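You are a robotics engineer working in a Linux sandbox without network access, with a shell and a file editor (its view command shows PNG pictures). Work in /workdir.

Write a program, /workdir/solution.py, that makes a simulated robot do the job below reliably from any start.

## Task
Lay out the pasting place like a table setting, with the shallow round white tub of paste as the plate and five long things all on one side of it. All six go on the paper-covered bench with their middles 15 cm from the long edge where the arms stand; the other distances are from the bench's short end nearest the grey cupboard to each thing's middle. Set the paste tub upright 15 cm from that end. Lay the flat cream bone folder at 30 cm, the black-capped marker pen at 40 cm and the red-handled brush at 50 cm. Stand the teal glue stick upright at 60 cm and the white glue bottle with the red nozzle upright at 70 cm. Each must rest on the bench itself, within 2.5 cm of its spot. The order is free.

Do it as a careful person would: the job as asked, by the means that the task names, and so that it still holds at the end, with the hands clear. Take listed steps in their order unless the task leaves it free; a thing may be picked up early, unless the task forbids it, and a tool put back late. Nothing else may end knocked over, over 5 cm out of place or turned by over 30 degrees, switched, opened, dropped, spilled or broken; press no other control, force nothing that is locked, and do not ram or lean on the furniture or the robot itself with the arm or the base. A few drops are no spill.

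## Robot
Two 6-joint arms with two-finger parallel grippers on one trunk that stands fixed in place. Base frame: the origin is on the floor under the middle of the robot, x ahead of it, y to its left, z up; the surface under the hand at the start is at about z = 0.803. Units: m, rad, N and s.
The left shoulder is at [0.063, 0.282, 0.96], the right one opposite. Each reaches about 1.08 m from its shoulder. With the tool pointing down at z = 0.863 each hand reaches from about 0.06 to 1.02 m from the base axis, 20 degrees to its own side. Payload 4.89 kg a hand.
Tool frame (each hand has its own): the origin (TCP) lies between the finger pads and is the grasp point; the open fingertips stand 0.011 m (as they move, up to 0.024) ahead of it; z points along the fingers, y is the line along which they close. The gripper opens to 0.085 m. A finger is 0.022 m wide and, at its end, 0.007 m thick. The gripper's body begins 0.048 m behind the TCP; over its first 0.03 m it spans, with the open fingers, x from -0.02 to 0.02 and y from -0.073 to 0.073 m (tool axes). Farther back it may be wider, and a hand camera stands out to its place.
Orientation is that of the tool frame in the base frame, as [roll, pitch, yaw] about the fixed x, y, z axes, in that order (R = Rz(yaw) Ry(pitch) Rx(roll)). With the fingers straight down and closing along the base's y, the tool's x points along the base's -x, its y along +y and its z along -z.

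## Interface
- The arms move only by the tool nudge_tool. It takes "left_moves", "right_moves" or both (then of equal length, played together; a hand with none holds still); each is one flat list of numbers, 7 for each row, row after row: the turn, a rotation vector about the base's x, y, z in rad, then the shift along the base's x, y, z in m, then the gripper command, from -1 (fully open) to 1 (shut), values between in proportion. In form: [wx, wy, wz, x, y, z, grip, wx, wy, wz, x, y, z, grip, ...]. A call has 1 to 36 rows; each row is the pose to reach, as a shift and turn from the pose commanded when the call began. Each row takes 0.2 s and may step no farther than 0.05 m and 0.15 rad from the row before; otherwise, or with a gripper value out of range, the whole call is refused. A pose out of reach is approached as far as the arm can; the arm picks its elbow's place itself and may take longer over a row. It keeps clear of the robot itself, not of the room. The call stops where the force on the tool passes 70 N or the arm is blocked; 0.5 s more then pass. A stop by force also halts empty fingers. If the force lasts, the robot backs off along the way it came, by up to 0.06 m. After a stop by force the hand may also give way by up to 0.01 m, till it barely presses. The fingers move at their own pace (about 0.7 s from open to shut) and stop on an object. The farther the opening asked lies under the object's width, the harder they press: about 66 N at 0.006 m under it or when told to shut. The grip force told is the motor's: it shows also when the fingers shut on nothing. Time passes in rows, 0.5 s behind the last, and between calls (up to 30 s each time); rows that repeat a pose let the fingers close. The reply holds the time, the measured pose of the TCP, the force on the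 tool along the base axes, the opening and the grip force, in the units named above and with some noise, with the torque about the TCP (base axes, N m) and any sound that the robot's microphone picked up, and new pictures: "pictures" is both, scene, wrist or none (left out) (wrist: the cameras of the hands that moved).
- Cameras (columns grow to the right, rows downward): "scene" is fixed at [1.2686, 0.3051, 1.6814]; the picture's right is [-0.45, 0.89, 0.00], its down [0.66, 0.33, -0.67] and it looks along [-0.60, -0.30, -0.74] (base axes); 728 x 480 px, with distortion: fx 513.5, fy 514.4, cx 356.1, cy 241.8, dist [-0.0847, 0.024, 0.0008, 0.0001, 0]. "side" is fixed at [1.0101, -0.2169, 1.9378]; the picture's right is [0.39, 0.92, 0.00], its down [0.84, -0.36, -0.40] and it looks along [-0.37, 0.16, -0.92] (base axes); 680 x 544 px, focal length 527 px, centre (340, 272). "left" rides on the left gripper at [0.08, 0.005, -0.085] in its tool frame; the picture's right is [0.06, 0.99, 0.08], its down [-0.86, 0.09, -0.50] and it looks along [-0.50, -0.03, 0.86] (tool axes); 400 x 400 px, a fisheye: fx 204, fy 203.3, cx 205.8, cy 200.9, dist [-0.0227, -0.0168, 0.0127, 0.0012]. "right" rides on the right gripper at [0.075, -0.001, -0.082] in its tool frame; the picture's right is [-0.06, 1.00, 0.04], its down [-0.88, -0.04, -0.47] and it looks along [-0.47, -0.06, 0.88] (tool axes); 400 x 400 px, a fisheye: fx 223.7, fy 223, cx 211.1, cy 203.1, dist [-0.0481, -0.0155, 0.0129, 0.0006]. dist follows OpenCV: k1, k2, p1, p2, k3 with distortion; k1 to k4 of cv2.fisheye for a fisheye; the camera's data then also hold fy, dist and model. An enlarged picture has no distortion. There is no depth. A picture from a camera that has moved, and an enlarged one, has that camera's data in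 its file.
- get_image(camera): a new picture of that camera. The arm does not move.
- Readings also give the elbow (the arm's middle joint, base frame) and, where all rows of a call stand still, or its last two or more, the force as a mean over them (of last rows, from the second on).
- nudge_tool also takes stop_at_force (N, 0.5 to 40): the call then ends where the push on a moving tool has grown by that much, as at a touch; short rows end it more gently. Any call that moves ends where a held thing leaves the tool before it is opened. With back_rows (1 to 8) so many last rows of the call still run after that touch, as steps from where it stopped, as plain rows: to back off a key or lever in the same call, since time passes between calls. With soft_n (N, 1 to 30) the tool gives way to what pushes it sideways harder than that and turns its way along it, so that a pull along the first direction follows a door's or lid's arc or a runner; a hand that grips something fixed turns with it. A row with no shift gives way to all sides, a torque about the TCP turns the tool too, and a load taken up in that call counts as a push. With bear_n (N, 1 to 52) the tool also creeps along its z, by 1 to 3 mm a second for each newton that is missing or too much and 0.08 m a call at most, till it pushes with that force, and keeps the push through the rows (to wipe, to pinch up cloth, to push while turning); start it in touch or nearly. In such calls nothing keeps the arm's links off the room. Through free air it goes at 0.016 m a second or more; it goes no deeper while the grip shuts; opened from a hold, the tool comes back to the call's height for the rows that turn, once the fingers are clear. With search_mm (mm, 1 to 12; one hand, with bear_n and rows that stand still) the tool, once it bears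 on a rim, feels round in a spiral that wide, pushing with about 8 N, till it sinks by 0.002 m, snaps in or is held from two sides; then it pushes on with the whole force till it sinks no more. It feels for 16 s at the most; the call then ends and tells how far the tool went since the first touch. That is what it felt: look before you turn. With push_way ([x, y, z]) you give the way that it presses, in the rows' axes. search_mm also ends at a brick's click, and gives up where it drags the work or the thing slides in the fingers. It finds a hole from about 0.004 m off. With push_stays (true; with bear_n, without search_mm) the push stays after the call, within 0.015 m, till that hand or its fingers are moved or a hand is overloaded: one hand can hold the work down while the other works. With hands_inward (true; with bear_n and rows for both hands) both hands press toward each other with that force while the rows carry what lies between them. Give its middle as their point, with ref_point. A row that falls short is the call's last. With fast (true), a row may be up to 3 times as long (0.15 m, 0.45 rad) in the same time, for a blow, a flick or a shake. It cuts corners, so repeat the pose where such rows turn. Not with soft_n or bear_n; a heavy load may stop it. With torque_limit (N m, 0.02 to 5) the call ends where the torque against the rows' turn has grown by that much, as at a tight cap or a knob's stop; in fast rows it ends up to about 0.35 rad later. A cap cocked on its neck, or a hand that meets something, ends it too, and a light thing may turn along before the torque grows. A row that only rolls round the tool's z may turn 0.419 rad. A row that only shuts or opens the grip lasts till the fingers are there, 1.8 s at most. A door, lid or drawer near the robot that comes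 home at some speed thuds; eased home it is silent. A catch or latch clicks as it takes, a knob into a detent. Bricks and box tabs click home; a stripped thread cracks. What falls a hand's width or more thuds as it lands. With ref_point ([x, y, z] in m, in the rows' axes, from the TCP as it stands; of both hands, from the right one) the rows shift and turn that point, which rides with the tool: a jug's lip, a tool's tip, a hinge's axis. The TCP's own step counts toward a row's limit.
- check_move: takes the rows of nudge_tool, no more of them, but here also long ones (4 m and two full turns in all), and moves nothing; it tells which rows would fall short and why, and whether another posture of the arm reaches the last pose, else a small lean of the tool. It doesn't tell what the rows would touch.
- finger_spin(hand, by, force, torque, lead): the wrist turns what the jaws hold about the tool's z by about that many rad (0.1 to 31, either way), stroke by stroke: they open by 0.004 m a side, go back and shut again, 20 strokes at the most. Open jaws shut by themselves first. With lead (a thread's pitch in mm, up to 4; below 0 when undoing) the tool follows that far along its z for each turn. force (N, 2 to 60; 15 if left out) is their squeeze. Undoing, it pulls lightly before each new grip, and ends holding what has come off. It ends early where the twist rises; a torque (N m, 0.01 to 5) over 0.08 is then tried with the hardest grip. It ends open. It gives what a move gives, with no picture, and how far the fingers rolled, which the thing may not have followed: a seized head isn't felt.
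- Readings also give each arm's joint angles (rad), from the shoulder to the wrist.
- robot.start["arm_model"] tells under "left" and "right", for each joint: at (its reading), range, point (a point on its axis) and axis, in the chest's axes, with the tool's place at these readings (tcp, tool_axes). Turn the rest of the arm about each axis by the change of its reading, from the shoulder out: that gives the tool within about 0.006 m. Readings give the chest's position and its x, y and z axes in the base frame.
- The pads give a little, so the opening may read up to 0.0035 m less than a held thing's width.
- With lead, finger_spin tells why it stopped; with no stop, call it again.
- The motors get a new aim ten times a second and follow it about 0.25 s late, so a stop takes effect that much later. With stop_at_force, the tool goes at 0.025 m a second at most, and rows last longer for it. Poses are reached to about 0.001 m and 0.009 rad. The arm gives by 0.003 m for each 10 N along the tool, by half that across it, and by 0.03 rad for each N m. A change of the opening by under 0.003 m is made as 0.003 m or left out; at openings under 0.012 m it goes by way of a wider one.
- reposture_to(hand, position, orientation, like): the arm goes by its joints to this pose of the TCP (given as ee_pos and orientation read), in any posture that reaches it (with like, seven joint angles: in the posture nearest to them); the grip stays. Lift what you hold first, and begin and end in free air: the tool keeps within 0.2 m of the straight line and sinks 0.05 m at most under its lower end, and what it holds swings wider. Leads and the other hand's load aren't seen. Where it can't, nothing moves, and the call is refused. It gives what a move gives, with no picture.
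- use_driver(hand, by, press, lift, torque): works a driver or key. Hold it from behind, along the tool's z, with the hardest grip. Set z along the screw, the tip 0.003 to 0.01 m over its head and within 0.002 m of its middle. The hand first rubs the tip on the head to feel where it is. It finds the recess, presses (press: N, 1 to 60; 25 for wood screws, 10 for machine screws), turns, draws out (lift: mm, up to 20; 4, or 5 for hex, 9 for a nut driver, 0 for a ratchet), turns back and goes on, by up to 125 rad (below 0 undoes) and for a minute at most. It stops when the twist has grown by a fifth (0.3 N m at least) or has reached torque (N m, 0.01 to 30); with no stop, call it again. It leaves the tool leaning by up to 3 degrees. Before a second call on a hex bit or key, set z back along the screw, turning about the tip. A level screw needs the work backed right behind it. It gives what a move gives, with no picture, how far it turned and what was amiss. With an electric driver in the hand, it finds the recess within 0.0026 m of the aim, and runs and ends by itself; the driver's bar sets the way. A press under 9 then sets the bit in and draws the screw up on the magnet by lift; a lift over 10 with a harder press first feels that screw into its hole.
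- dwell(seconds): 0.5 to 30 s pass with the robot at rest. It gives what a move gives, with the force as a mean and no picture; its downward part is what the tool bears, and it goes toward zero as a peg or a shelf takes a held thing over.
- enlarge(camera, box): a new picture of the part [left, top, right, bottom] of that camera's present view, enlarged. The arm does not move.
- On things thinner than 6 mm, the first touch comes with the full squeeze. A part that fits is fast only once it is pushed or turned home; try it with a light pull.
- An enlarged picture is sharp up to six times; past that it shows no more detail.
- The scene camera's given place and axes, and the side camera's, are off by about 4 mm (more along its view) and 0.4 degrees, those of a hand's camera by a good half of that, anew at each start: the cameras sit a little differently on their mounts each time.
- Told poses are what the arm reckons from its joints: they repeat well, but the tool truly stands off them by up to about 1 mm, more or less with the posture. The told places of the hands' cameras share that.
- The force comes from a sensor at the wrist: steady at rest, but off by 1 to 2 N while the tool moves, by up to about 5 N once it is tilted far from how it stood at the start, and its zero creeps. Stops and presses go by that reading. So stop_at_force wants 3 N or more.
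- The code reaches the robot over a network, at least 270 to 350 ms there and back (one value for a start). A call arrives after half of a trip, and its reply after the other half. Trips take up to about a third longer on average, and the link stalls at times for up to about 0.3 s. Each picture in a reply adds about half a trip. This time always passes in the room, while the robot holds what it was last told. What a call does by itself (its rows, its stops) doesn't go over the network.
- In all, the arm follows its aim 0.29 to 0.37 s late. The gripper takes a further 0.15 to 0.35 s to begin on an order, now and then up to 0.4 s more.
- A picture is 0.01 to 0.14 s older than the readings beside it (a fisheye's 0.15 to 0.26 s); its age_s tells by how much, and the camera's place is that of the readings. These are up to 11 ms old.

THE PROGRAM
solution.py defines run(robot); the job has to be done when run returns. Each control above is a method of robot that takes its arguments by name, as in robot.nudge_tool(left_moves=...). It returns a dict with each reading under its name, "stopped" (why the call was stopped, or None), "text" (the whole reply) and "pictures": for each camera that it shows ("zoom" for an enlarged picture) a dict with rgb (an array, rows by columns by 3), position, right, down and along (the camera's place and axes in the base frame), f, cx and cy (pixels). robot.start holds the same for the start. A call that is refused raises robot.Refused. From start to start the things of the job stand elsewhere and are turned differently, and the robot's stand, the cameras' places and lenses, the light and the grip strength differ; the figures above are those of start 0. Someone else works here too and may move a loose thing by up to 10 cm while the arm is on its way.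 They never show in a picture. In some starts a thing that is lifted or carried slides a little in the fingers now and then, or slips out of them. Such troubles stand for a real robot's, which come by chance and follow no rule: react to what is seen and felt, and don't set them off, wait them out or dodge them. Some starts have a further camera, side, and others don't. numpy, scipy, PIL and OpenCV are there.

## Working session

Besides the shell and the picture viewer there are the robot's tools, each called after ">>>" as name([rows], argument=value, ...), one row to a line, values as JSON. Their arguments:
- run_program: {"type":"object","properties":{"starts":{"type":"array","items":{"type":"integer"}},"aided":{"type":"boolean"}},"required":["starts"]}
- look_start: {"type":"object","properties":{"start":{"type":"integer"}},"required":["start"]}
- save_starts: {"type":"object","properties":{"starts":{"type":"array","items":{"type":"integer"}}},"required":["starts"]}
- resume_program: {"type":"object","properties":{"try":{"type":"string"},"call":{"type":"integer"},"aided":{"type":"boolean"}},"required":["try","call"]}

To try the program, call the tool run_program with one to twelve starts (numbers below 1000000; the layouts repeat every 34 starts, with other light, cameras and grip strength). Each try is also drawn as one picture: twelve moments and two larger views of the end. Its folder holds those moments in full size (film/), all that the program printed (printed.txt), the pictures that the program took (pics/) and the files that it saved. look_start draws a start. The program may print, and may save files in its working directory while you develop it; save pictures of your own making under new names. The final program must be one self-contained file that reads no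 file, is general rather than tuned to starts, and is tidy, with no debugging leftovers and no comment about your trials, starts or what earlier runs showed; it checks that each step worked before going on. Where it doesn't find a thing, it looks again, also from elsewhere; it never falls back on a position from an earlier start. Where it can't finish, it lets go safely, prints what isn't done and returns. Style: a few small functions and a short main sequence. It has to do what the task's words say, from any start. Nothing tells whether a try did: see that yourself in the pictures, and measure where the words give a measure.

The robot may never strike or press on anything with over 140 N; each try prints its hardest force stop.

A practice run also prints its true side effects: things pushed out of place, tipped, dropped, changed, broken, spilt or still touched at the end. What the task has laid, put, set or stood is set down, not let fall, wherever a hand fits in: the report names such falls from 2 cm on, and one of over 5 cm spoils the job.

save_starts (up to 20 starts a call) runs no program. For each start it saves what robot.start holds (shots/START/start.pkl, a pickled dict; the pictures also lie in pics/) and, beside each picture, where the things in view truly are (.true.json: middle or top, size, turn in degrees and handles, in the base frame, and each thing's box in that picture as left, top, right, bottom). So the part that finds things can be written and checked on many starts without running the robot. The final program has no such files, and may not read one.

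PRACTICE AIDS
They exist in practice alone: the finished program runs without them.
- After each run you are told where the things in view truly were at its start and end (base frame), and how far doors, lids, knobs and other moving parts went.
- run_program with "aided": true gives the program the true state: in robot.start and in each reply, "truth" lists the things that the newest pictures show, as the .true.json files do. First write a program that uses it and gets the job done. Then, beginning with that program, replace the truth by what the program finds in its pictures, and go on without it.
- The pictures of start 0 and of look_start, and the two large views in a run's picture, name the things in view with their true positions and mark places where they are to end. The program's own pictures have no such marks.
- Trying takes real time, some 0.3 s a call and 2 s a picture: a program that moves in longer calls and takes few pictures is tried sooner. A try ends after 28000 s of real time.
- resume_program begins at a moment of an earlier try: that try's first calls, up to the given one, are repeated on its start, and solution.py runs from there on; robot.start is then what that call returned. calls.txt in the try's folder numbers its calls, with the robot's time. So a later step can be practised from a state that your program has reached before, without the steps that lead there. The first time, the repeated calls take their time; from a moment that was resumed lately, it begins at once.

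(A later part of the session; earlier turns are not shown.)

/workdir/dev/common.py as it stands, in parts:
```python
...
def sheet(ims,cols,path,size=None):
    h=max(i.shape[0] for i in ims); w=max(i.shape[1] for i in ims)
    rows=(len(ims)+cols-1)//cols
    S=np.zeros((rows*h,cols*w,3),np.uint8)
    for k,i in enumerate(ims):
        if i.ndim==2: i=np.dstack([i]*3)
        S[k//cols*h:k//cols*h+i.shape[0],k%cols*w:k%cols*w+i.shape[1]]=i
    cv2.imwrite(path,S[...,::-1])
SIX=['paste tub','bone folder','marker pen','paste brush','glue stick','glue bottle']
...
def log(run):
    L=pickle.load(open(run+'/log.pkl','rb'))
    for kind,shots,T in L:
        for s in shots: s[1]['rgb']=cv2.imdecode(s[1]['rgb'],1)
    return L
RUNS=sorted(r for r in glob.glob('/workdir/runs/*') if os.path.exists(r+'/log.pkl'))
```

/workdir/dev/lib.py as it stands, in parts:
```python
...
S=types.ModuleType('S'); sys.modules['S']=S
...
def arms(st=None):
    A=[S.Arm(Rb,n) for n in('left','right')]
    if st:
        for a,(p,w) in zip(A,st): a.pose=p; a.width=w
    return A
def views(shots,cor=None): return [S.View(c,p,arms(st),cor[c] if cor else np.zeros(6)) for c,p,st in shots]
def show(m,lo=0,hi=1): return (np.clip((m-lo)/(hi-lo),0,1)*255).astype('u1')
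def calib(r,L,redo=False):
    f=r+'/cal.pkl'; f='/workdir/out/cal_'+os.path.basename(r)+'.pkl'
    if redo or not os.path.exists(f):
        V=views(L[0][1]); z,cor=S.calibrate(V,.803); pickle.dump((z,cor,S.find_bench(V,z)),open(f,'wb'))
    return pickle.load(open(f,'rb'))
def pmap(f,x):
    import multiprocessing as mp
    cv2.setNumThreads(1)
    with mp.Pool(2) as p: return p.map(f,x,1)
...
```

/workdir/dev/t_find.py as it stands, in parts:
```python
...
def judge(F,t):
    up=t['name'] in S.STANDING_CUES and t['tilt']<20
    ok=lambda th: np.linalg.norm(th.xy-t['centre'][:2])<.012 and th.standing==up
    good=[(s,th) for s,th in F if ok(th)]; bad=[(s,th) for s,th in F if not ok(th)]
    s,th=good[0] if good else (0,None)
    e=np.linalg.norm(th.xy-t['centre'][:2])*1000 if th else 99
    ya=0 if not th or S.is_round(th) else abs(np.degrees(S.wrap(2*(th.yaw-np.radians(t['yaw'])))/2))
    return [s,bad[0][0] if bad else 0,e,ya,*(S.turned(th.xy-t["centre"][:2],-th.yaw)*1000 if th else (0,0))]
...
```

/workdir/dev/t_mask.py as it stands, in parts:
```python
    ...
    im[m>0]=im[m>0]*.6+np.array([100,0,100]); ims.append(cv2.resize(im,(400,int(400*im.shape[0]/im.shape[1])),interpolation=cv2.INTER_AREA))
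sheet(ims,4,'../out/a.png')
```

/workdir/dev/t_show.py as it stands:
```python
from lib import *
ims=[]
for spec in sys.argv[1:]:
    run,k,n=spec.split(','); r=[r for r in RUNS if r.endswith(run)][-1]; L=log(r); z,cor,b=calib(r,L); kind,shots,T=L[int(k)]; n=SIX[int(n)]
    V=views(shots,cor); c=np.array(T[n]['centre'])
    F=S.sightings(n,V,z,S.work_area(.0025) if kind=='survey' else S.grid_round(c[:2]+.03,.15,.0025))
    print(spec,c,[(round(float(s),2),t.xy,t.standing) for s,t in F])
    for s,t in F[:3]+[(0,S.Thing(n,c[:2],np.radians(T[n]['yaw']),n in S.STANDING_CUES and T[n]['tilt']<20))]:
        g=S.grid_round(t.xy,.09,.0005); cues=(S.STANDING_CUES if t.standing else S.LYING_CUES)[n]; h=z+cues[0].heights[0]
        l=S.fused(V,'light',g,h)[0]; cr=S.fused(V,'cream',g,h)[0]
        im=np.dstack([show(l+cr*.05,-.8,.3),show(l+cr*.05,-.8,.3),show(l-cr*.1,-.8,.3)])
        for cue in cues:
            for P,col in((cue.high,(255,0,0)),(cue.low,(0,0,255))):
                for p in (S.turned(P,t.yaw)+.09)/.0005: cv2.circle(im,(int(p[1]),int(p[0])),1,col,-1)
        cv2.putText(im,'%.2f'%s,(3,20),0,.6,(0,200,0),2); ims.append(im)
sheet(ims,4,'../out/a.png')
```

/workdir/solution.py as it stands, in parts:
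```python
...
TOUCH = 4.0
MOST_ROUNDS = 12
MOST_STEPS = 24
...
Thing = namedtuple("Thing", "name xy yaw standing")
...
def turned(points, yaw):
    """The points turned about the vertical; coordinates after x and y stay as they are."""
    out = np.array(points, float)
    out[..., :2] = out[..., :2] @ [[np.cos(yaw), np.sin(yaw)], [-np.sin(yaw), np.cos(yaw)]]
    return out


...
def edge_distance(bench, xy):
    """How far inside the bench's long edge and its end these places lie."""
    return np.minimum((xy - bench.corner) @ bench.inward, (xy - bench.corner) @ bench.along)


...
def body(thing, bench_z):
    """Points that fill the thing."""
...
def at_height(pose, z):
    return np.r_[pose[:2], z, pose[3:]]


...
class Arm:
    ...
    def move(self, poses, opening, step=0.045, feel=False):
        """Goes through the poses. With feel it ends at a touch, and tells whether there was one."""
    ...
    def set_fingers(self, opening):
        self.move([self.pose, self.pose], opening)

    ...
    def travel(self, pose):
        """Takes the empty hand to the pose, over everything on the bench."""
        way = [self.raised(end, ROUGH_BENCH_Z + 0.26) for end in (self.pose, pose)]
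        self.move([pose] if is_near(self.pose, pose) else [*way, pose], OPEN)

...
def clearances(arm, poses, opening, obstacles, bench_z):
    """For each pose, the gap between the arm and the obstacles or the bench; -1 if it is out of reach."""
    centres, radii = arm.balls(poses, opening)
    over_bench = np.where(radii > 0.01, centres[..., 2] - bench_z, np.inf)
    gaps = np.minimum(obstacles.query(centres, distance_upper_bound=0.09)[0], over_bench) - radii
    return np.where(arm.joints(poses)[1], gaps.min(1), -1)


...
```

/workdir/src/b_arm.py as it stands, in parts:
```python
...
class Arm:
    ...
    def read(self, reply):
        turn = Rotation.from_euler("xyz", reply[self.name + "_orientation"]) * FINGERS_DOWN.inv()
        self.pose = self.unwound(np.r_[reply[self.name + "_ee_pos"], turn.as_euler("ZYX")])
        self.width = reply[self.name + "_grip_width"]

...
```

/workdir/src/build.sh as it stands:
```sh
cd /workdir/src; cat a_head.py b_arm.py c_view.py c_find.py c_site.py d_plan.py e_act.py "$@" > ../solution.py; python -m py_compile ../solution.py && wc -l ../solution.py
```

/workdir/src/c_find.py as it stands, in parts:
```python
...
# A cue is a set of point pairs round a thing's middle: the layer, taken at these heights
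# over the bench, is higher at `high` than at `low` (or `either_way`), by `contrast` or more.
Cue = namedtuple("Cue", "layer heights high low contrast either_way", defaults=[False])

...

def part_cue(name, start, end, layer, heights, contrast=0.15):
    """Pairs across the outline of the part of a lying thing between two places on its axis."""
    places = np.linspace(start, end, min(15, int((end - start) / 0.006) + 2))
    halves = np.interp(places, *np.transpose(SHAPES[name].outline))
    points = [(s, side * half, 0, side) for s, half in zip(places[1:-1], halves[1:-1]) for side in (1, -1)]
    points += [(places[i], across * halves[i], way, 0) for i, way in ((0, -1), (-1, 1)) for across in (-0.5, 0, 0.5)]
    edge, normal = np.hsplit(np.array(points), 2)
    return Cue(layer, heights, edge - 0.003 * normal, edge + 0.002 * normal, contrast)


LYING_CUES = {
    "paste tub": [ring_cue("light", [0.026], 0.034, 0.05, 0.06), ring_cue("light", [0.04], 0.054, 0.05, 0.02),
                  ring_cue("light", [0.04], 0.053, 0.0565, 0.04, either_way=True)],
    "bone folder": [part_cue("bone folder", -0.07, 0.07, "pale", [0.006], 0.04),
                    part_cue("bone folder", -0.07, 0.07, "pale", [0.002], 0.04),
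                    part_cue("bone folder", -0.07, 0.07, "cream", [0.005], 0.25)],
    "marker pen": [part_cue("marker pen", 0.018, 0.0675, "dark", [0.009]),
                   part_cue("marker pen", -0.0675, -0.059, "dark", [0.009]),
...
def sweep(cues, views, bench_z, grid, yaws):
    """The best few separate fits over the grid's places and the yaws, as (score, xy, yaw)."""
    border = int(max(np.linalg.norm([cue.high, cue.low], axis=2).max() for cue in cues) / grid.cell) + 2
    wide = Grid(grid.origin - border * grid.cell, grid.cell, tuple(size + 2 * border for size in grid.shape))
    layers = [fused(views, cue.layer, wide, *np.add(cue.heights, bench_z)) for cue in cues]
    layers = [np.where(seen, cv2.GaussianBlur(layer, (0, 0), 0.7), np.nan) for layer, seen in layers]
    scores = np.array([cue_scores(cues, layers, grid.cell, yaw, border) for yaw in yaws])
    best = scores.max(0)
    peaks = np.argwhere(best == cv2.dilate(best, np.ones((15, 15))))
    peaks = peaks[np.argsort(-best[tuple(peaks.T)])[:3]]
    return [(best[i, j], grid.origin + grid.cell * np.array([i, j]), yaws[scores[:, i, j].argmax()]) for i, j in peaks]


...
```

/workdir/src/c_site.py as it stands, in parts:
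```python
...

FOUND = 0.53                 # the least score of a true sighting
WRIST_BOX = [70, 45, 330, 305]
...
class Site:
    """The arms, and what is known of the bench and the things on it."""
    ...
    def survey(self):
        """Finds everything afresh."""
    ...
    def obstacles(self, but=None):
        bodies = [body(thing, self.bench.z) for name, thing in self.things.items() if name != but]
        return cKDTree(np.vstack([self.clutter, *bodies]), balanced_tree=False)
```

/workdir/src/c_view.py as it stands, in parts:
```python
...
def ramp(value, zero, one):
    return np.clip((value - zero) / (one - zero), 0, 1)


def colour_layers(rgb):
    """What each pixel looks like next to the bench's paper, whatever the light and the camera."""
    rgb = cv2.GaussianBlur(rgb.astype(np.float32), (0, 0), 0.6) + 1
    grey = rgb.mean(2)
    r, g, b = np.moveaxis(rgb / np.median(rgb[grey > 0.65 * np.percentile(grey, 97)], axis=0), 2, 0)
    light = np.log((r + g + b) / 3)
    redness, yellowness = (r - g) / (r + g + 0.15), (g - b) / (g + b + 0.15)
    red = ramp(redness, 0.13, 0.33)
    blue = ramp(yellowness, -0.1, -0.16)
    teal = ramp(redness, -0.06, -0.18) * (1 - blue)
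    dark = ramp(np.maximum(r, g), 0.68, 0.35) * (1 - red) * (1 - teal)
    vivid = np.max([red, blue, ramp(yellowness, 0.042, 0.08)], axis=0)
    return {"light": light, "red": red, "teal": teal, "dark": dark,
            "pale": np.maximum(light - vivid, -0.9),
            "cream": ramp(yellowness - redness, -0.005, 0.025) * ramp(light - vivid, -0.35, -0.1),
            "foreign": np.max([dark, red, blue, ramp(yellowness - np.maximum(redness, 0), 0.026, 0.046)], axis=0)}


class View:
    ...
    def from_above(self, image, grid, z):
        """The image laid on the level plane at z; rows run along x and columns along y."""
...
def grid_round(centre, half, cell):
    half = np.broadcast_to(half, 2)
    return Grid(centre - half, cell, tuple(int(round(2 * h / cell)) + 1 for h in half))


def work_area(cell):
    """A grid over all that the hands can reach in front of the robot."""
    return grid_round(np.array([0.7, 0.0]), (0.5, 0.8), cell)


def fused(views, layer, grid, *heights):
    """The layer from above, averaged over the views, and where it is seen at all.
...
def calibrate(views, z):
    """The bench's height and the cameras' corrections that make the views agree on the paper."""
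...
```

```bash
cd /workdir/runs; grep "survey" 009_start103/trace.txt | cut -c1-120; grep "Look\|STOP" 009*/trace.txt | cut -c1-150; for d in 009*; do echo -n "$d: "; grep survey $d/trace.txt | grep -o "folder 0\.[0-9]*" | cut -c8- | tr '\n' ' '; echo; done; cd ../dev; export OPENBLAS_NUM_THREADS=1; cat > t_one.py <<'E'
from lib import *
r=[r for r in RUNS if r.endswith('start'+sys.argv[1])][-1]; L=log(r); V=views(L[0][1][:10]); z,cor=S.calibrate(V,.803); print(z)
shots=L[int(sys.argv[2])][1][:10]; V=views(shots,cor); c=np.array(sys.argv[3:5],float); g=S.grid_round(c,.09,.0006); ims=[]
for l,lo,hi in(('light',-.4,.2),('pale',-.4,.2),('cream',0,1)): ims.append(show(S.fused(V,l,g,z+.006)[0],lo,hi))
for v,s in zip(V,shots):
    w=v.from_above(v.weight,g,z+.006)[150,150]
    if w>0.02:
        im=np.dstack([v.from_above(s[1]['rgb'][...,k].copy(),g,z+.006) for k in range(3)]); cv2.putText(im,'%s %.2f'%(v.camera,w),(3,20),0,.6,(0,200,0),2); ims+=[im,show(v.from_above(v.layers['cream'],g,z+.006))]
sheet(ims,5,'../out/a.png')
E
python t_one.py 103 0 .779 -.033
```

```text
    survey | tub 0.76(0.719,0.364) | folder 0.48(0.781,-0.034) | pen 0.78(0.871,-0.122) | brush 0.76(0.817,0.119) | stic
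    survey | tub 0.71(0.576,0.315) | folder 0.46(0.779,-0.034) | pen 0.80(0.573,0.065) | brush 0.78(0.574,-0.035) | stic
009_start107/trace.txt:Looking again: the paste tub has moved.
009_start109/trace.txt:  lift 0.015 legs 3 cpu 0.2 pick dz -0.0018 w 0.0199 STOP 134 stopped in row 11 (right hand): the held thing left the tool; the
009_start109/trace.txt:Looking again: the marker pen slipped out of the fingers.
009_start117/trace.txt:Looking again: the bone folder has moved.
009_start118/trace.txt:  lift 0.015 legs 1 cpu 0.0 pick dz -0.0000 w 0.0051 STOP 32 stopped in row 7 (left hand): the held thing left the tool; the co
009_start118/trace.txt:Looking again: the paste tub slipped out of the fingers.
009_start118/trace.txt:Looking again: the bone folder has moved.
009_start118/trace.txt:  lift 0.035 legs 1 cpu 0.9 pick dz -0.0011 w 0.0248 STOP 138 stopped in row 7 (left hand): the held thing left the tool; the c
009_start118/trace.txt:Looking again: the paste brush slipped out of the fingers.
009_start118/trace.txt:  lift 0.035 legs 1 cpu 0.8 pick dz -0.0010 w 0.0248 STOP 174 stopped in row 6 (left hand): the held thing left the tool; the c
009_start118/trace.txt:Looking again: the paste brush slipped out of the fingers.
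009_start121/trace.txt:  lift 0.015 legs 1 cpu 0.0 pick dz 0.0006 w 0.0047 STOP 32 stopped in row 6 (left hand): the held thing left the tool; the com
009_start121/trace.txt:Looking again: the paste tub slipped out of the fingers.
009_start121/trace.txt:  lift 0.015 legs 1 cpu 0.1 pick dz -0.0017 w 0.0211 STOP 106 stopped in row 19 (left hand): the held thing left the tool; the 
009_start121/trace.txt:Looking again: the bone folder slipped out of the fingers.
009_start103: 0.48 0.52 0.46 0.50 
009_start107: 0.70 0.70 0.69 
009_start108: 0.71 0.72 
009_start109: 0.69 0.72 0.72 
009_start117: 0.70 0.71 0.71 
009_start118: 0.77 0.78 0.75 0.75 0.75 0.77 
009_start121: 0.75 0.75 0.72 0.72 
009_start124: 0.73 0.71 
009_start127: 0.74 0.70 
009_start128: 0.65 0.64 
009_start130: 0.61 0.66 
009_start131: 0.68 0.73 
0.7956039388609486
```

View /workdir/out/a.png

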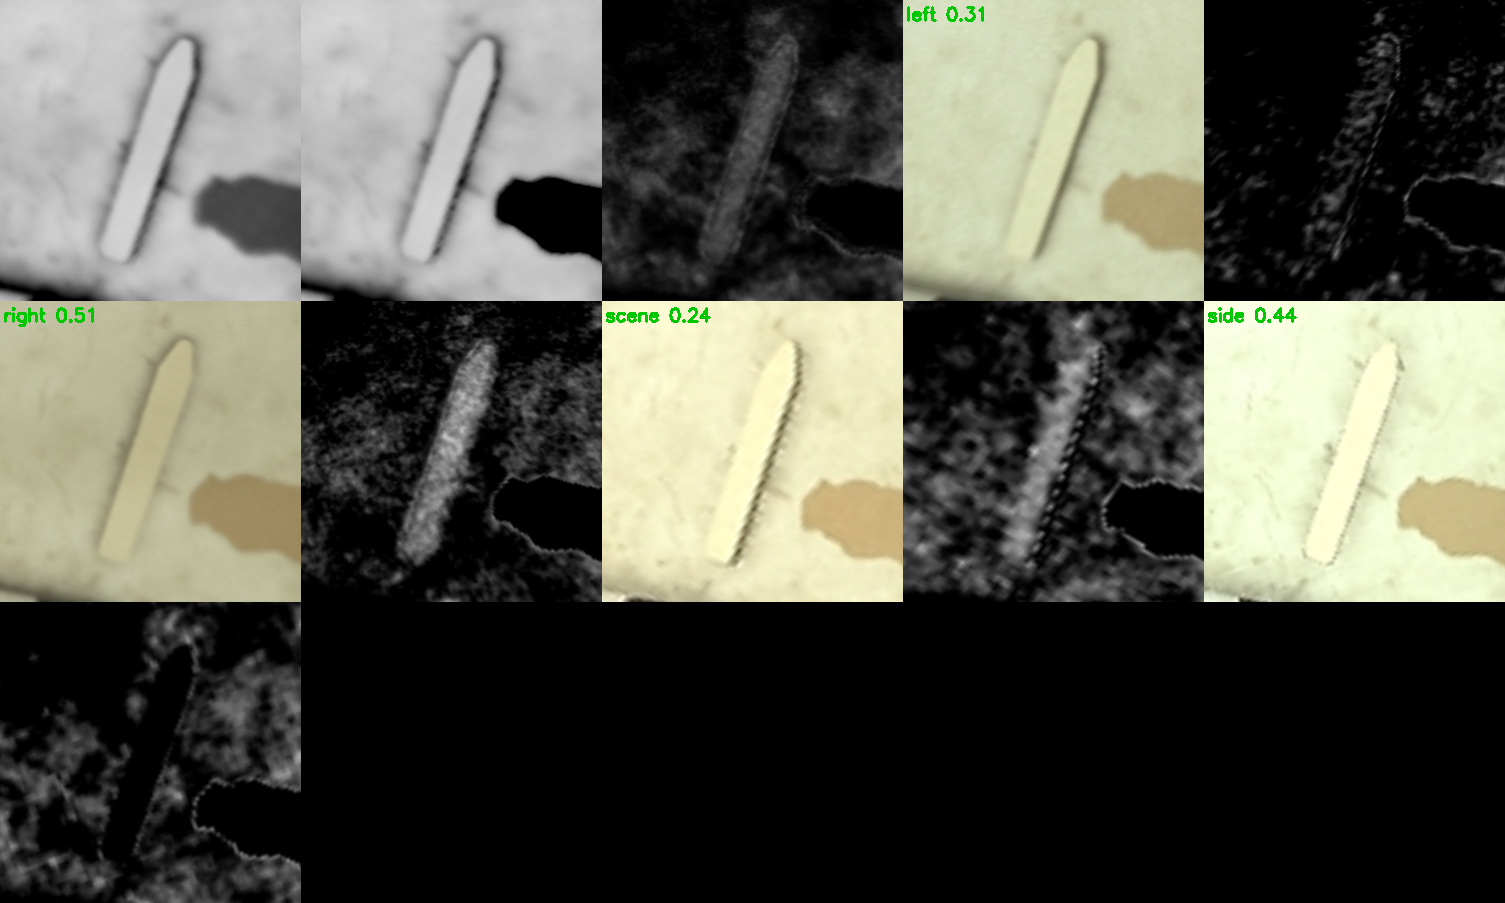

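```bash
cd /workdir/src; export OPENBLAS_NUM_THREADS=1
python - <<'E'
s=open('c_find.py').read()
s=s.replace('''def part_cue(name, start, end, layer, heights, contrast=0.15):
    """Pairs across the outline of the part of a lying thing between two places on its axis."""''','''def part_cue(name, start, end, layer, heights, contrast=0.15, high=-0.003, low=0.002):
    """Pairs at two distances from the outline of a lying thing, between two places on its axis."""''')
s=s.replace("edge - 0.003 * normal, edge + 0.002 * normal","edge + high * normal, edge + low * normal")
open('c_find.py','w').write(s)
E
cd ../dev; cat >> common.py <<'E'
import re
_log=log
def log(run):
    L=_log(run)
    if not L[0][2]:
        lines=[l for l in open(run+'/trace.txt') if ' | ' in l]
        for (kind,shots,T),l in zip(L,lines):
            for n,ly,s,x,y in re.findall(r'\| ([a-z]+)(_LYING)? ([\d.]+)\(([-\d.]+),([-\d.]+)\)',l):
                n=[q for q in SIX if q.endswith(n)][0]; T[n]=dict(name=n,centre=[float(x),float(y),0],tilt=90 if ly else 0,yaw=0,score=float(s))
    return [(k,s[:10],T) for k,s,T in L]
E
cat > t_var.py <<'E'
from lib import *
exec(open('t_find.py').read().split('def f(r)')[0].split('\n',1)[1])
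exec(open(sys.argv[1]).read())
def far(F,t): return [(s,th) for s,th in F if not .012<=np.linalg.norm(th.xy-t['centre'][:2])<.07]
def f(r):
    L=log(r); z,cor,b=calib(r,L); out=[]
    for k,(kind,shots,T) in enumerate(L):
        if kind=='survey' and k in(0,len(L)-1) or kind==n:
            V=views(shots,cor); g=S.grid_round(np.array(T[n]['centre'][:2])+.0101,.05,.0025); NS=[v for v in V if v.camera!='side']
            for v in VAR:
                S.LYING_CUES[n]=VAR[v]
                out.append((v,'look' if kind==n else 'survey',judge(far(S.sightings(n,V,z,g if k else S.work_area(.0025)),T[n]),T[n]),r[-8:],k))
                out.append((v,'noside',judge(far(S.sightings(n,NS,z,g),T[n]),T[n]),r[-8:],k))
    return out
R=sum(pmap(f,RUNS),[])
for v in VAR:
    for kind in('survey','look','noside'):
        Q=[q for q in R if q[:2]==(v,kind)]; A=np.array([q[2] for q in Q])
        print(v,f"{kind:6} true {np.sort(A[:,0])[:3].round(2)} {Q[A[:,0].argmin()][3:]} med {np.median(A[:,0]):.2f} | false med {np.median(A[:,1]):.2f} max {A[:,1].max():.2f} {Q[A[:,1].argmax()][3:]} | err {np.median(A[:,2]):.1f} {A[:,2].max():.1f}")
E
cat > v1.py <<'E'
n='bone folder'
pc=lambda *a,**k:S.part_cue(n,-.07,.07,*a,**k)
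VAR={'a':[pc("pale",[.006],.04),pc("pale",[.002],.04),pc("light",[.002],.02,high=.008)],
'b':[pc("pale",[.004],.03,low=.001),pc("light",[.004],.02,high=.008,low=.001)],
'c':[pc("pale",[.006],.04,low=.001),pc("pale",[.002],.04,low=.001,high=-.004),pc("light",[.002],.02,high=.007,low=.001)],
'd':[pc("pale",[.003],.04,low=.0012,high=-.004),pc("light",[.003],.03,high=.009,low=.0012)],
}
E
time python t_var.py v1.py
```

```text
a survey true [0.65 0.66 0.69] ('7_start0', 0) med 0.80 | false med 0.00 max 0.54 ('start131', 0) | err 1.0 3.1
a look   true [0.7  0.71 0.72] ('start128', 6) med 0.82 | false med 0.00 max 0.28 ('start108', 4) | err 0.8 2.4
a noside true [0.67 0.68 0.7 ] ('start128', 0) med 0.82 | false med 0.00 max 0.27 ('_start27', 11) | err 0.9 3.3
b survey true [0.57 0.65 0.7 ] ('_start23', 0) med 0.82 | false med 0.00 max 0.57 ('start131', 0) | err 0.7 2.9
b look   true [0.76 0.76 0.77] ('start127', 10) med 0.85 | false med 0.00 max 0.34 ('start108', 4) | err 0.8 2.5
b noside true [0.64 0.67 0.73] ('_start23', 0) med 0.84 | false med 0.00 max 0.31 ('start109', 4) | err 0.8 3.2
c survey true [0.57 0.69 0.7 ] ('_start23', 0) med 0.79 | false med 0.18 max 0.57 ('start131', 0) | err 0.8 3.1
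c look   true [0.74 0.75 0.75] ('_start18', 4) med 0.81 | false med 0.00 max 0.32 ('start108', 4) | err 0.9 2.5
c noside true [0.65 0.7  0.71] ('_start23', 0) med 0.81 | false med 0.00 max 0.28 ('start108', 4) | err 0.9 3.2
d survey true [0.64 0.72 0.72] ('_start23', 0) med 0.80 | false med 0.19 max 0.60 ('start131', 0) | err 0.9 3.1
d look   true [0.77 0.78 0.78] ('start128', 4) med 0.83 | false med 0.00 max 0.32 ('start108', 4) | err 0.8 2.5
d noside true [0.71 0.73 0.74] ('_start23', 0) med 0.82 | false med 0.00 max 0.32 ('start108', 4) | err 0.9 3.2
real	3m30.509s
user	6m39.091s
sys	0m5.972s
```

```bash
cd /workdir/src; export OPENBLAS_NUM_THREADS=1
python - <<'E'
s=open('c_find.py').read()
i,j=s.index('    "bone folder": [part_cue'),s.index('    "marker pen": [part_cue')
s=s[:i]+'''    "bone folder": [part_cue("bone folder", -0.07, 0.07, "pale", [0.003], 0.04, high=-0.004, low=0.0015),
                    part_cue("bone folder", -0.07, 0.07, "light", [0.003], 0.03, high=0.009, low=0.0015)],
'''+s[j:]
open('c_find.py','w').write(s)
E
cd ../dev; python t_show.py start131,0,1 start23,0,1
```

```text
start131,0,1 [0.876 0.118 0.   ] [(0.79, array([0.876, 0.118]), False), (0.6, array([ 0.799, -0.196]), False), (0.53, array([ 0.835, -0.196]), False)]
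start23,0,1 [0.965 0.141 0.797] [(0.68, array([0.966, 0.14 ]), False), (0.48, array([ 0.933, -0.167]), False), (0.45, array([ 0.957, -0.166]), False)]
```

View /workdir/out/a.png

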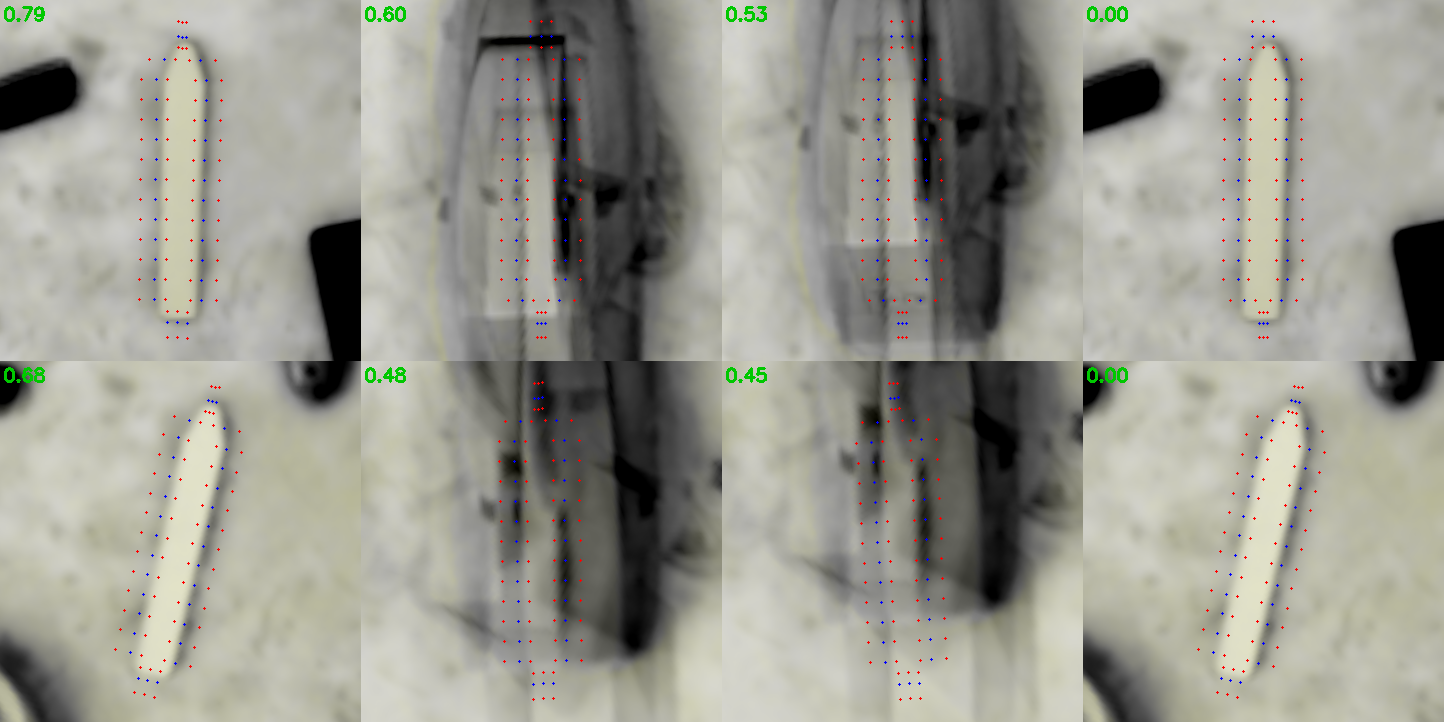

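```bash
cd /workdir/src; export OPENBLAS_NUM_THREADS=1
python - <<'E'
s=open('c_find.py').read()
s=s.replace('''# over the bench, is higher at `high` than at `low` (or `either_way`), by `contrast` or more.
Cue = namedtuple("Cue", "layer heights high low contrast either_way", defaults=[False])''','''# over the bench and cut off at `floor`, is higher at `high` than at `low` (or differs
# `either_way`) by `contrast` or more.
Cue = namedtuple("Cue", "layer heights high low contrast either_way floor", defaults=[False, -np.inf])''')
s=s.replace("high=-0.003, low=0.002):","high=-0.003, low=0.002, floor=-np.inf):").replace("edge + low * normal, contrast)","edge + low * normal, contrast, floor=floor)")
s=s.replace('"pale", [0.003], 0.04, high=-0.004, low=0.0015)','"pale", [0.003], 0.04, high=-0.004, low=0.0015, floor=-0.35)').replace('"light", [0.003], 0.03, high=0.009','"light", [0.003], 0.02, high=0.009')
s=s.replace('''    layers = [fused(views, cue.layer, wide, *np.add(cue.heights, bench_z)) for cue in cues]
    layers = [np.where(seen, cv2.GaussianBlur(layer, (0, 0), 0.7), np.nan) for layer, seen in layers]
''','''    layers = []
    for cue in cues:
        layer, seen = fused(views, cue.layer, wide, *np.add(cue.heights, bench_z))
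        layers.append(np.where(seen, np.maximum(cv2.GaussianBlur(layer, (0, 0), 0.7), cue.floor), np.nan))
''')
open('c_find.py','w').write(s)
s=open('c_view.py').read()
s=s.replace('''            "cream": ramp(yellowness - redness, -0.005, 0.025) * ramp(light - vivid, -0.35, -0.1),
''','')
open('c_view.py','w').write(s)
E
cd ../dev; sed -i "s/cr=S.fused(V,'cream',g,h)\[0\]/cr=0/" t_show.py; cat > t_all.py <<'E'
from lib import *
exec(open('t_find.py').read().split('def f(r)')[0].split('\n',1)[1])
def far(F,t): return [(s,th) for s,th in F if not .012<=np.linalg.norm(th.xy-t['centre'][:2])<.07 or (th.name in S.STANDING_CUES and th.standing!=(t['tilt']<20))]
NAMES=[SIX[int(i)] for i in sys.argv[1]]
def f(r):
    L=log(r); z,cor,b=calib(r,L); out=[]
    for k,(kind,shots,T) in enumerate(L):
        if kind=='survey' and k in(0,len(L)-1) or kind in NAMES:
            V=[v for v in views(shots,cor) if v.camera!=sys.argv[2]]
            for n in NAMES if kind=='survey' else [kind]:
                g=S.grid_round(np.array(T[n]['centre'][:2])+.0101,.12,.0025)
                out.append((n,'look' if kind==n else 'survey',judge(far(S.sightings(n,V,z,g if k else S.work_area(.0025)),T[n]),T[n]),r[-8:],k))
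    return out
R=sum(pmap(f,[r for r in RUNS if len(sys.argv)<4 or sys.argv[3] in r]),[])
for v in NAMES:
    for kind in('survey','look'):
        Q=[q for q in R if q[:2]==(v,kind)]; A=np.array([q[2] for q in Q])
        print(f"{v:12}{kind:6} true {np.sort(A[:,0])[:3].round(2)} {Q[A[:,0].argmin()][3:]} med {np.median(A[:,0]):.2f} | false {np.sort(A[:,1])[-3:].round(2)} {Q[A[:,1].argmax()][3:]} margin {(A[:,0]-A[:,1]).min():.2f}| err {np.median(A[:,2]):.1f} {A[:,2].max():.1f}")
E
time python t_all.py 012345 side
```

```text
paste tub   survey true [0.68 0.7  0.7 ] ('start127', 0) med 0.76 | false [0.48 0.48 0.5 ] ('_start18', 0) margin 0.23| err 0.9 2.3
paste tub   look   true [0.62 0.62 0.63] ('_start10', 3) med 0.73 | false [0.41 0.42 0.43] ('start121', 4) margin 0.30| err 1.0 2.5
bone folder survey true [0.76 0.77 0.77] ('start128', 0) med 0.84 | false [0.55 0.56 0.58] ('6_start3', 0) margin 0.24| err 0.9 3.1
bone folder look   true [0.79 0.79 0.79] ('start109', 4) med 0.85 | false [0.54 0.56 0.61] ('_start24', 3) margin 0.21| err 0.9 2.6
marker pen  survey true [0.71 0.73 0.74] ('_start20', 0) med 0.79 | false [0.5  0.51 0.52] ('_start23', 0) margin 0.23| err 1.1 3.8
marker pen  look   true [0.65 0.65 0.66] ('_start23', 19) med 0.78 | false [0.42 0.46 0.46] ('start131', 17) margin 0.30| err 1.5 6.9
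paste brush survey true [0.72 0.73 0.73] ('start107', 0) med 0.77 | false [0.4  0.43 0.44] ('start131', 0) margin 0.31| err 1.6 3.4
paste brush look   true [0.69 0.72 0.73] ('8_start4', 11) med 0.79 | false [0.41 0.42 0.44] ('start131', 7) margin 0.30| err 1.6 3.3
glue stick  survey true [0.74 0.77 0.78] ('start103', 16) med 0.83 | false [0.62 0.62 0.63] ('start131', 0) margin 0.19| err 0.8 2.9
glue stick  look   true [0.74 0.77 0.77] ('start103', 9) med 0.83 | false [0.49 0.49 0.49] ('_start30', 9) margin 0.28| err 1.1 2.4
glue bottle survey true [0.81 0.82 0.83] ('_start10', 0) med 0.85 | false [0.67 0.68 0.7 ] ('start117', 0) margin 0.14| err 0.7 2.2
glue bottle look   true [0.81 0.82 0.82] ('start108', 13) med 0.85 | false [0.72 0.76 0.77] ('start127', 15) margin 0.09| err 0.7 2.6
real	3m26.473s
user	6m26.334s
sys	0m8.362s
```

```bash
cd /workdir/src; sed -i 's/"pale", \[0.003\], 0.04, high/"pale", [0.003], 0.055, high/; s/"light", \[0.003\], 0.02, high/"light", [0.003], 0.025, high/' c_find.py; sed -i 's/^FOUND = 0.53/FOUND = 0.55/' c_site.py
cat > z_topple.py <<'E'


_real=_run
def _run(robot):
    site=Site(robot); site.survey(); rng=np.random.default_rng(int(site.bench.z*1e6))
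    for name,h,L in (("glue stick",.08,.06),("glue bottle",.14,.11)):
        t=site.things[name]; arm=site.arms[1]; z=site.bench.z; O=site.obstacles(name)
        def room(a):
            d=turned([1,0],a); B=body(Thing(name,t.xy+L*d,a,False),z)
            return min(.03,O.query(B)[0].min(),edge_distance(site.bench,B[:,:2]).min()-.01,clearances(arm,np.array([[*(t.xy+k*d),z+h+.015,0,0,0] for k in(-.045,0,.05)]),0,O,z).min())+.005*rng.random()
        a=max(np.arange(0,6.28,.2),key=room); d=turned([1,0],a); p=np.r_[t.xy-.045*d,z+h+.015,0,0,0]; q=np.r_[t.xy+.05*d,p[2:]]
        arm.travel(at_height(p,z+.24)); arm.set_fingers(0); arm.move([p],0); arm.move([q],0,step=.005); arm.move([at_height(q,z+.24)],0)
        site.things[name]=Thing(name,t.xy+L*d,a,False)
    robot.start={**robot.start,**robot.dwell(seconds=3),'pictures':robot.start['pictures']}
    print('TOPPLED',_N)
    _real(robot)
E
sh build.sh z_trace.py z_topple.py; sed -i 's/^MOST_ROUNDS = 12/MOST_ROUNDS = 4/' ../solution.py
```

```text
925 ../solution.py
```

>>> run_program(starts=[8,11,12,13], aided=true)

```text
start 8: the program ran to its end; ended at 552 s after 241 calls; force stops 0; side effects: glue bottle tipped; picture: runs/010_start8/film.png
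truly, at the start (base frame, m): paste tub middle [0.576, 0.339, 0.825], turned 66.0 degrees; bare bench strip top [0.564, -0.044, 0.804], turned 92.0 degrees; bone folder middle [0.814, 0.161, 0.807], turned 174.0 degrees; marker pen middle [0.933, 0.02, 0.813], turned 87.0 degrees; paste brush middle [0.805, 0.253, 0.813], turned 166.0 degrees; glue stick middle [0.698, -0.241, 0.853], turned 77.0 degrees; glue bottle middle [0.535, -0.431, 0.892], turned -62.0 degrees; tape roll middle [0.841, -0.175, 0.876], turned to 0.0 degrees (shut 0.0, open 360.0); masking tape roll middle [0.852, 0.492, 0.849], turned 100.0 degrees; masking tape roll middle [0.852, 0.49, 0.819], turned 70.0 degrees; tape dispenser middle [0.873, -0.176, 0.851], turned 0.0 degrees; blank wall middle [0.797, -0.299, 0.805], turned to 0.0 degrees (shut 0.0, open 90.0); tape strip end middle [0.922, -0.176, 0.887], turned 0.0 degrees
truly, at the end (base frame, m): paste tub middle [0.578, 0.428, 0.825], turned 68.0 degrees; bare bench strip top [0.564, -0.044, 0.804], turned 92.0 degrees; bone folder middle [0.58, 0.277, 0.807], turned -179.0 degrees; marker pen middle [0.578, 0.171, 0.814], turned -3.0 degrees; paste brush middle [0.583, 0.077, 0.813], turned -178.0 degrees; glue stick middle [0.588, -0.024, 0.853], turned 58.0 degrees; glue bottle middle [0.619, -0.386, 0.825], turned -62.0 degrees
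truly, parts that move: tape roll turns from 0 (shut) to 360 (open) degrees: 0 at the start, 0 to 0 on the way, 0 at the end; blank wall turns from 0 (shut) to 90 (open) degrees: 0 at the start, 0 to 0 on the way, 0 at the end; blank wall turns from 0 (shut) to 90 (open) degrees: 0 at the start, 0 to 0 on the way, 0 at the end; blank wall turns from 0 (shut) to 90 (open) degrees: 0 at the start, 0 to 0 on the way, 0 at the end; blank wall turns from 0 (shut) to 90 (open) degrees: 0 at the start, 0 to 0 on the way, 0 at the end; blank wall turns from 0 (shut) to 90 (open) degrees: 0 at the start, 0 to 0 on the way, 0 at the end
real 641 s ['Not done: glue bottle (not in its place)']

start 11: the program ran to its end; ended at 529 s after 251 calls; force stops 0; side effects: glue bottle tipped; glue stick tipped; picture: runs/010_start11/film.png
truly, at the start (base frame, m): paste tub middle [0.557, 0.434, 0.823], turned -3.0 degrees; bare bench strip top [0.563, -0.077, 0.803], turned 90.0 degrees; bone folder middle [0.723, 0.079, 0.806], turned 164.0 degrees; marker pen middle [0.678, -0.04, 0.812], turned 92.0 degrees; paste brush middle [0.821, 0.222, 0.811], turned -164.0 degrees; glue stick middle [0.654, -0.213, 0.851], turned 34.0 degrees; glue bottle middle [0.512, -0.248, 0.89], turned -54.0 degrees; blank wall middle [0.679, -0.383, 0.803], turned to 0.0 degrees (shut 0.0, open 90.0); tape roll middle [0.835, -0.217, 0.875], turned to 0.0 degrees (shut 0.0, open 360.0); blank wall middle [0.764, -0.343, 0.803], turned to 0.0 degrees (shut 0.0, open 90.0); greyboard blank middle [0.741, -0.405, 0.803], turned 70.0 degrees
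truly, at the end (base frame, m): paste tub middle [0.591, 0.394, 0.823], turned -3.0 degrees; bare bench strip top [0.563, -0.077, 0.803], turned 90.0 degrees; bone folder middle [0.589, 0.243, 0.806], turned 180.0 degrees; marker pen middle [0.585, 0.144, 0.812], turned 180.0 degrees; paste brush middle [0.587, 0.043, 0.811], turned 180.0 degrees; glue stick middle [0.559, -0.067, 0.815], turned 108.0 degrees; glue bottle middle [0.597, -0.336, 0.835], turned -142.0 degrees
truly, parts that move: blank wall turns from 0 (shut) to 90 (open) degrees: 0 at the start, 0 to 0 on the way, 0 at the end; tape roll turns from 0 (shut) to 360 (open) degrees: 0 at the start, 0 to 0 on the way, 0 at the end; blank wall turns from 0 (shut) to 90 (open) degrees: 0 at the start, 0 to 0 on the way, 0 at the end; blank wall turns from 0 (shut) to 90 (open) degrees: 0 at the start, 0 to 0 on the way, 0 at the end; blank wall turns from 0 (shut) to 90 (open) degrees: 0 at the start, 0 to 0 on the way, 0 at the end; blank wall turns from 0 (shut) to 90 (open) degrees: 0 at the start, 0 to 0 on the way, 0 at the end
real 626 s ['Not done: glue stick (not in its place), glue bottle (not in its place)']

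start 12: the program ran to its end; ended at 454 s after 202 calls; force stops 0; side effects: glue bottle tipped; glue stick tipped; picture: runs/010_start12/film.png
truly, at the start (base frame, m): paste tub middle [0.651, 0.286, 0.827], turned -116.0 degrees; bare bench strip top [0.509, -0.148, 0.807], turned 85.0 degrees; bone folder middle [0.759, 0.02, 0.81], turned -175.0 degrees; marker pen middle [0.906, -0.039, 0.816], turned 98.0 degrees; paste brush middle [0.787, 0.128, 0.816], turned -171.0 degrees; glue stick middle [0.637, -0.181, 0.856], turned 79.0 degrees; glue bottle middle [0.586, -0.413, 0.895], turned 101.0 degrees; tape roll middle [0.767, -0.313, 0.879], turned to 0.0 degrees (shut 0.0, open 360.0); blank wall middle [0.685, -0.429, 0.808], turned to 0.0 degrees (shut 0.0, open 90.0); tape dispenser middle [0.799, -0.317, 0.854], turned -7.0 degrees; tape strip end middle [0.848, -0.323, 0.89], turned -7.0 degrees; greyboard blank middle [0.72, -0.485, 0.808], turned 122.0 degrees; tape strip middle [0.877, -0.327, 0.89], turned -7.0 degrees; blank wall middle [0.664, -0.52, 0.808], turned to 0.0 degrees (shut 0.0, open 90.0); blank wall middle [0.776, -0.45, 0.808], turned to 0.0 degrees (shut 0.0, open 90.0); blank wall middle [0.755, -0.541, 0.808], turned to 0.0 degrees (shut 0.0, open 90.0)
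truly, at the end (base frame, m): paste tub middle [0.58, 0.319, 0.827], turned -121.0 degrees; bare bench strip top [0.509, -0.148, 0.807], turned 85.0 degrees; bone folder middle [0.566, 0.169, 0.81], turned 174.0 degrees; marker pen middle [0.553, 0.069, 0.816], turned 175.0 degrees; paste brush middle [0.544, -0.03, 0.816], turned 175.0 degrees; glue stick middle [0.697, -0.165, 0.82], turned 105.0 degrees; glue bottle middle [0.69, -0.394, 0.828], turned 99.0 degrees
truly, parts that move: tape roll turns from 0 (shut) to 360 (open) degrees: 0 at the start, 0 to 0 on the way, 0 at the end; blank wall turns from 0 (shut) to 90 (open) degrees: 0 at the start, -0.1 to 0 on the way, -0.1 at the end; blank wall turns from 0 (shut) to 90 (open) degrees: 0 at the start, 0 to 0 on the way, -0 at the end; blank wall turns from 0 (shut) to 90 (open) degrees: 0 at the start, 0 to 0 on the way, 0 at the end; blank wall turns from 0 (shut) to 90 (open) degrees: 0 at the start, 0 to 0.1 on the way, 0.1 at the end; blank wall turns from 0 (shut) to 90 (open) degrees: -0.1 at the start, -0.1 to -0.1 on the way, -0.1 at the end
real 535 s ['Not done: glue stick (not in its place), glue bottle (not in its place)']

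start 13: the program ran to its end; ended at 416 s after 191 calls; force stops 0; side effects: glue bottle tipped; glue stick tipped; picture: runs/010_start13/film.png
truly, at the start (base frame, m): paste tub middle [0.554, 0.506, 0.829], turned -125.0 degrees; bare bench strip top [0.536, -0.045, 0.809], turned 92.0 degrees; bone folder middle [0.665, 0.112, 0.812], turned -178.0 degrees; marker pen middle [0.638, 0.016, 0.818], turned 96.0 degrees; paste brush middle [0.775, 0.212, 0.817], turned -178.0 degrees; glue stick middle [0.772, -0.047, 0.857], turned 171.0 degrees; glue bottle middle [0.641, -0.362, 0.896], turned 128.0 degrees; tape roll middle [0.814, -0.173, 0.881], turned to 0.0 degrees (shut 0.0, open 360.0); blank wall middle [0.753, -0.306, 0.81], turned to 0.0 degrees (shut 0.0, open 90.0); tape dispenser middle [0.846, -0.173, 0.856], turned 0.0 degrees; tape strip end middle [0.895, -0.173, 0.891], turned 0.0 degrees
truly, at the end (base frame, m): paste tub middle [0.543, 0.428, 0.829], turned -122.0 degrees; bare bench strip top [0.536, -0.045, 0.809], turned 92.0 degrees; bone folder middle [0.548, 0.276, 0.812], turned -177.0 degrees; marker pen middle [0.551, 0.178, 0.818], turned -178.0 degrees; paste brush middle [0.554, 0.077, 0.817], turned -178.0 degrees; glue stick middle [0.833, -0.043, 0.821], turned 94.0 degrees; glue bottle middle [0.713, -0.29, 0.83], turned 131.0 degrees
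truly, parts that move: tape roll turns from 0 (shut) to 360 (open) degrees: 0 at the start, 0 to 0 on the way, -0 at the end; blank wall turns from 0 (shut) to 90 (open) degrees: 0 at the start, 0 to 0 on the way, 0 at the end; blank wall turns from 0 (shut) to 90 (open) degrees: 0 at the start, 0 to 0 on the way, 0 at the end; blank wall turns from 0 (shut) to 90 (open) degrees: 0 at the start, 0 to 0 on the way, 0 at the end; blank wall turns from 0 (shut) to 90 (open) degrees: 0 at the start, 0 to 0 on the way, 0 at the end; blank wall turns from 0 (shut) to 90 (open) degrees: 0 at the start, 0 to 0 on the way, 0 at the end
real 493 s ['Not done: glue stick (not in its place), glue bottle (not in its place)']
```

```bash
cd /workdir/runs; for d in 010*; do echo == $d; sed -n '/TOPPLED/,$p' $d/trace.txt | grep -A1 "survey\|glue\|Look" | grep -v "^--\|paste\|bone\|marker" | sed 's/| tub.*| stick/| stick/' | cut -c1-175; done
```

```text
== 010_start11
    survey | stick_LYING 0.82 e2 | bottle_LYING 0.64 e5 cpu 13.0 call 52
    survey | stick_LYING 0.82 e1 | bottle_LYING 0.66 e9 cpu 9.3 call 86
goto glue bottle right cost 2.45 grip (0.0, 0, 0.021) open 0.085 [ 0.594 -0.346  0.829 -0.838  0.6    0.   ] [ 0.582 -0.157  0.894 -0.006 -0.971  0.   ] cpu 0.2
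    glue bottle | stick_LYING 0.81 e1 | bottle_LYING 0.74 e5 cpu 1.0 call 170
PLAN glue bottle right cost 1.65 grip (0.0, 0, 0.021) open 0.085 [ 0.601 -0.339  0.829 -0.908  0.6    0.   ] [ 0.582 -0.157  0.894 -0.006 -0.971  0.   ] cpu 0.1
    glue bottle | stick_LYING 0.82 e1 | bottle_LYING 0.37 e89 cpu 1.0 call 175
  lift 0.080 legs 1 cpu 0.1 Looking again: the fingers did not take the glue bottle.
    survey | stick_LYING 0.82 e1 | bottle_LYING 0.65 e12 cpu 9.9 call 200
goto glue bottle right cost 2.41 grip (0.0, 0, 0.021) open 0.085 [ 0.594 -0.348  0.829 -0.698  0.6    0.   ] [ 0.582 -0.157  0.894 -0.006 -0.971  0.   ] cpu 0.2
    glue bottle | stick_LYING 0.80 e1 | bottle_LYING 0.74 e2 cpu 1.0 call 204
goto glue stick right cost 2.76 grip (0.025, 0, 0.012) open 0.054 [ 0.708 -0.292  0.83  -0.96   0.6    0.   ] [ 0.574 -0.061  0.886  0.256 -0.971  0.   ] cpu 0.2
    glue stick | stick_LYING 0.79 e1 | bottle_LYING 0.73 e6 cpu 1.0 call 208
PLAN glue stick right cost 1.93 grip (0.025, 0, 0.012) open 0.054 [ 0.708 -0.293  0.83  -0.977  0.6    0.   ] [ 0.574 -0.061  0.886  0.256 -0.971  0.   ] cpu 0.1
    near glue stick | stick_LYING 0.79 e1 | bottle_LYING 0.71 e6 cpu 0.9 call 213
  lift 0.072 legs 1 cpu 0.1 pick dz -0.0004 w 0.0250 set dz -0.0019 w 0.0250
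    glue stick | stick 0.81 e12 | bottle_LYING 0.68 e5 cpu 0.9 call 225
goto glue stick right cost 1.43 grip (0, 0, 0.07) open 0.054 [ 0.548 -0.071  0.881  0.262  0.     0.   ] [ 0.588 -0.057  0.881  0.256  0.     0.   ] cpu 0.2
    glue stick | stick_LYING 0.76 e1 | bottle_LYING 0.68 e5 cpu 1.0 call 229
Looking again: the glue stick is not seen where it should be.
    survey | stick_LYING 0.79 e1 | bottle_LYING 0.64 e12 cpu 9.6 call 250
Not done: glue stick (not in its place), glue bottle (not in its place)
== 010_start12
    survey | stick_LYING 0.83 e1 | bottle_LYING 0.70 e3 cpu 13.1 call 52
    survey | stick_LYING 0.83 e1 | bottle_LYING 0.71 e3 cpu 9.5 call 81
Looking again: no way to move the glue stick.
    survey | stick_LYING 0.83 e1 | bottle_LYING 0.71 e3 cpu 9.8 call 181
Looking again: no way to move the glue stick.
    survey | stick_LYING 0.83 e1 | bottle_LYING 0.70 e3 cpu 9.8 call 201
Not done: glue stick (not in its place), glue bottle (not in its place)
== 010_start13
    survey | stick_LYING 0.77 e2 | bottle_LYING 0.71 e3 cpu 13.1 call 52
Looking again: no way to move the glue stick.
    survey | stick_LYING 0.77 e2 | bottle_LYING 0.71 e3 cpu 9.6 call 150
Looking again: no way to move the glue stick.
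    survey | stick_LYING 0.77 e2 | bottle_LYING 0.71 e3 cpu 9.8 call 170
Looking again: no way to move the glue stick.
    survey | stick_LYING 0.77 e2 | bottle_LYING 0.71 e3 cpu 9.7 call 190
Not done: glue stick (not in its place), glue bottle (not in its place)
== 010_start8
    survey | stick_LYING 0.83 e1 | bottle_LYING 0.71 e1 cpu 13.4 call 52
    survey | stick_LYING 0.83 e0 | bottle_LYING 0.71 e1 cpu 9.4 call 102
goto glue stick right cost 2.61 grip (0.01, 0, 0.012) open 0.054 [ 0.635 -0.189  0.832 -0.646 -0.6    0.   ] [ 0.596 -0.035  0.873 -1.021  0.971  0.   ] cpu 1.7
    glue stick | stick_LYING 0.80 e1 | bottle_LYING 0.77 e4 cpu 1.0 call 147
PLAN glue stick right cost 1.79 grip (0.01, 0, 0.012) open 0.054 [ 0.635 -0.189  0.832 -0.646 -0.6    0.   ] [ 0.596 -0.035  0.873 -1.021  0.971  0.   ] cpu 1.6
    near glue stick | stick_LYING 0.71 e5 | bottle_LYING 0.78 e2 cpu 0.9 call 152
  lift 0.057 legs 1 cpu 0.1 pick dz -0.0006 w 0.0253 set dz -0.0029 w 0.0253
    glue stick | stick 0.86 e2 | bottle_LYING 0.77 e7 cpu 0.9 call 163
    survey | stick 0.85 e1 | bottle_LYING 0.71 e1 cpu 9.6 call 201
    survey | stick 0.85 e1 | bottle_LYING 0.71 e1 cpu 9.5 call 240
Not done: glue bottle (not in its place)
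```

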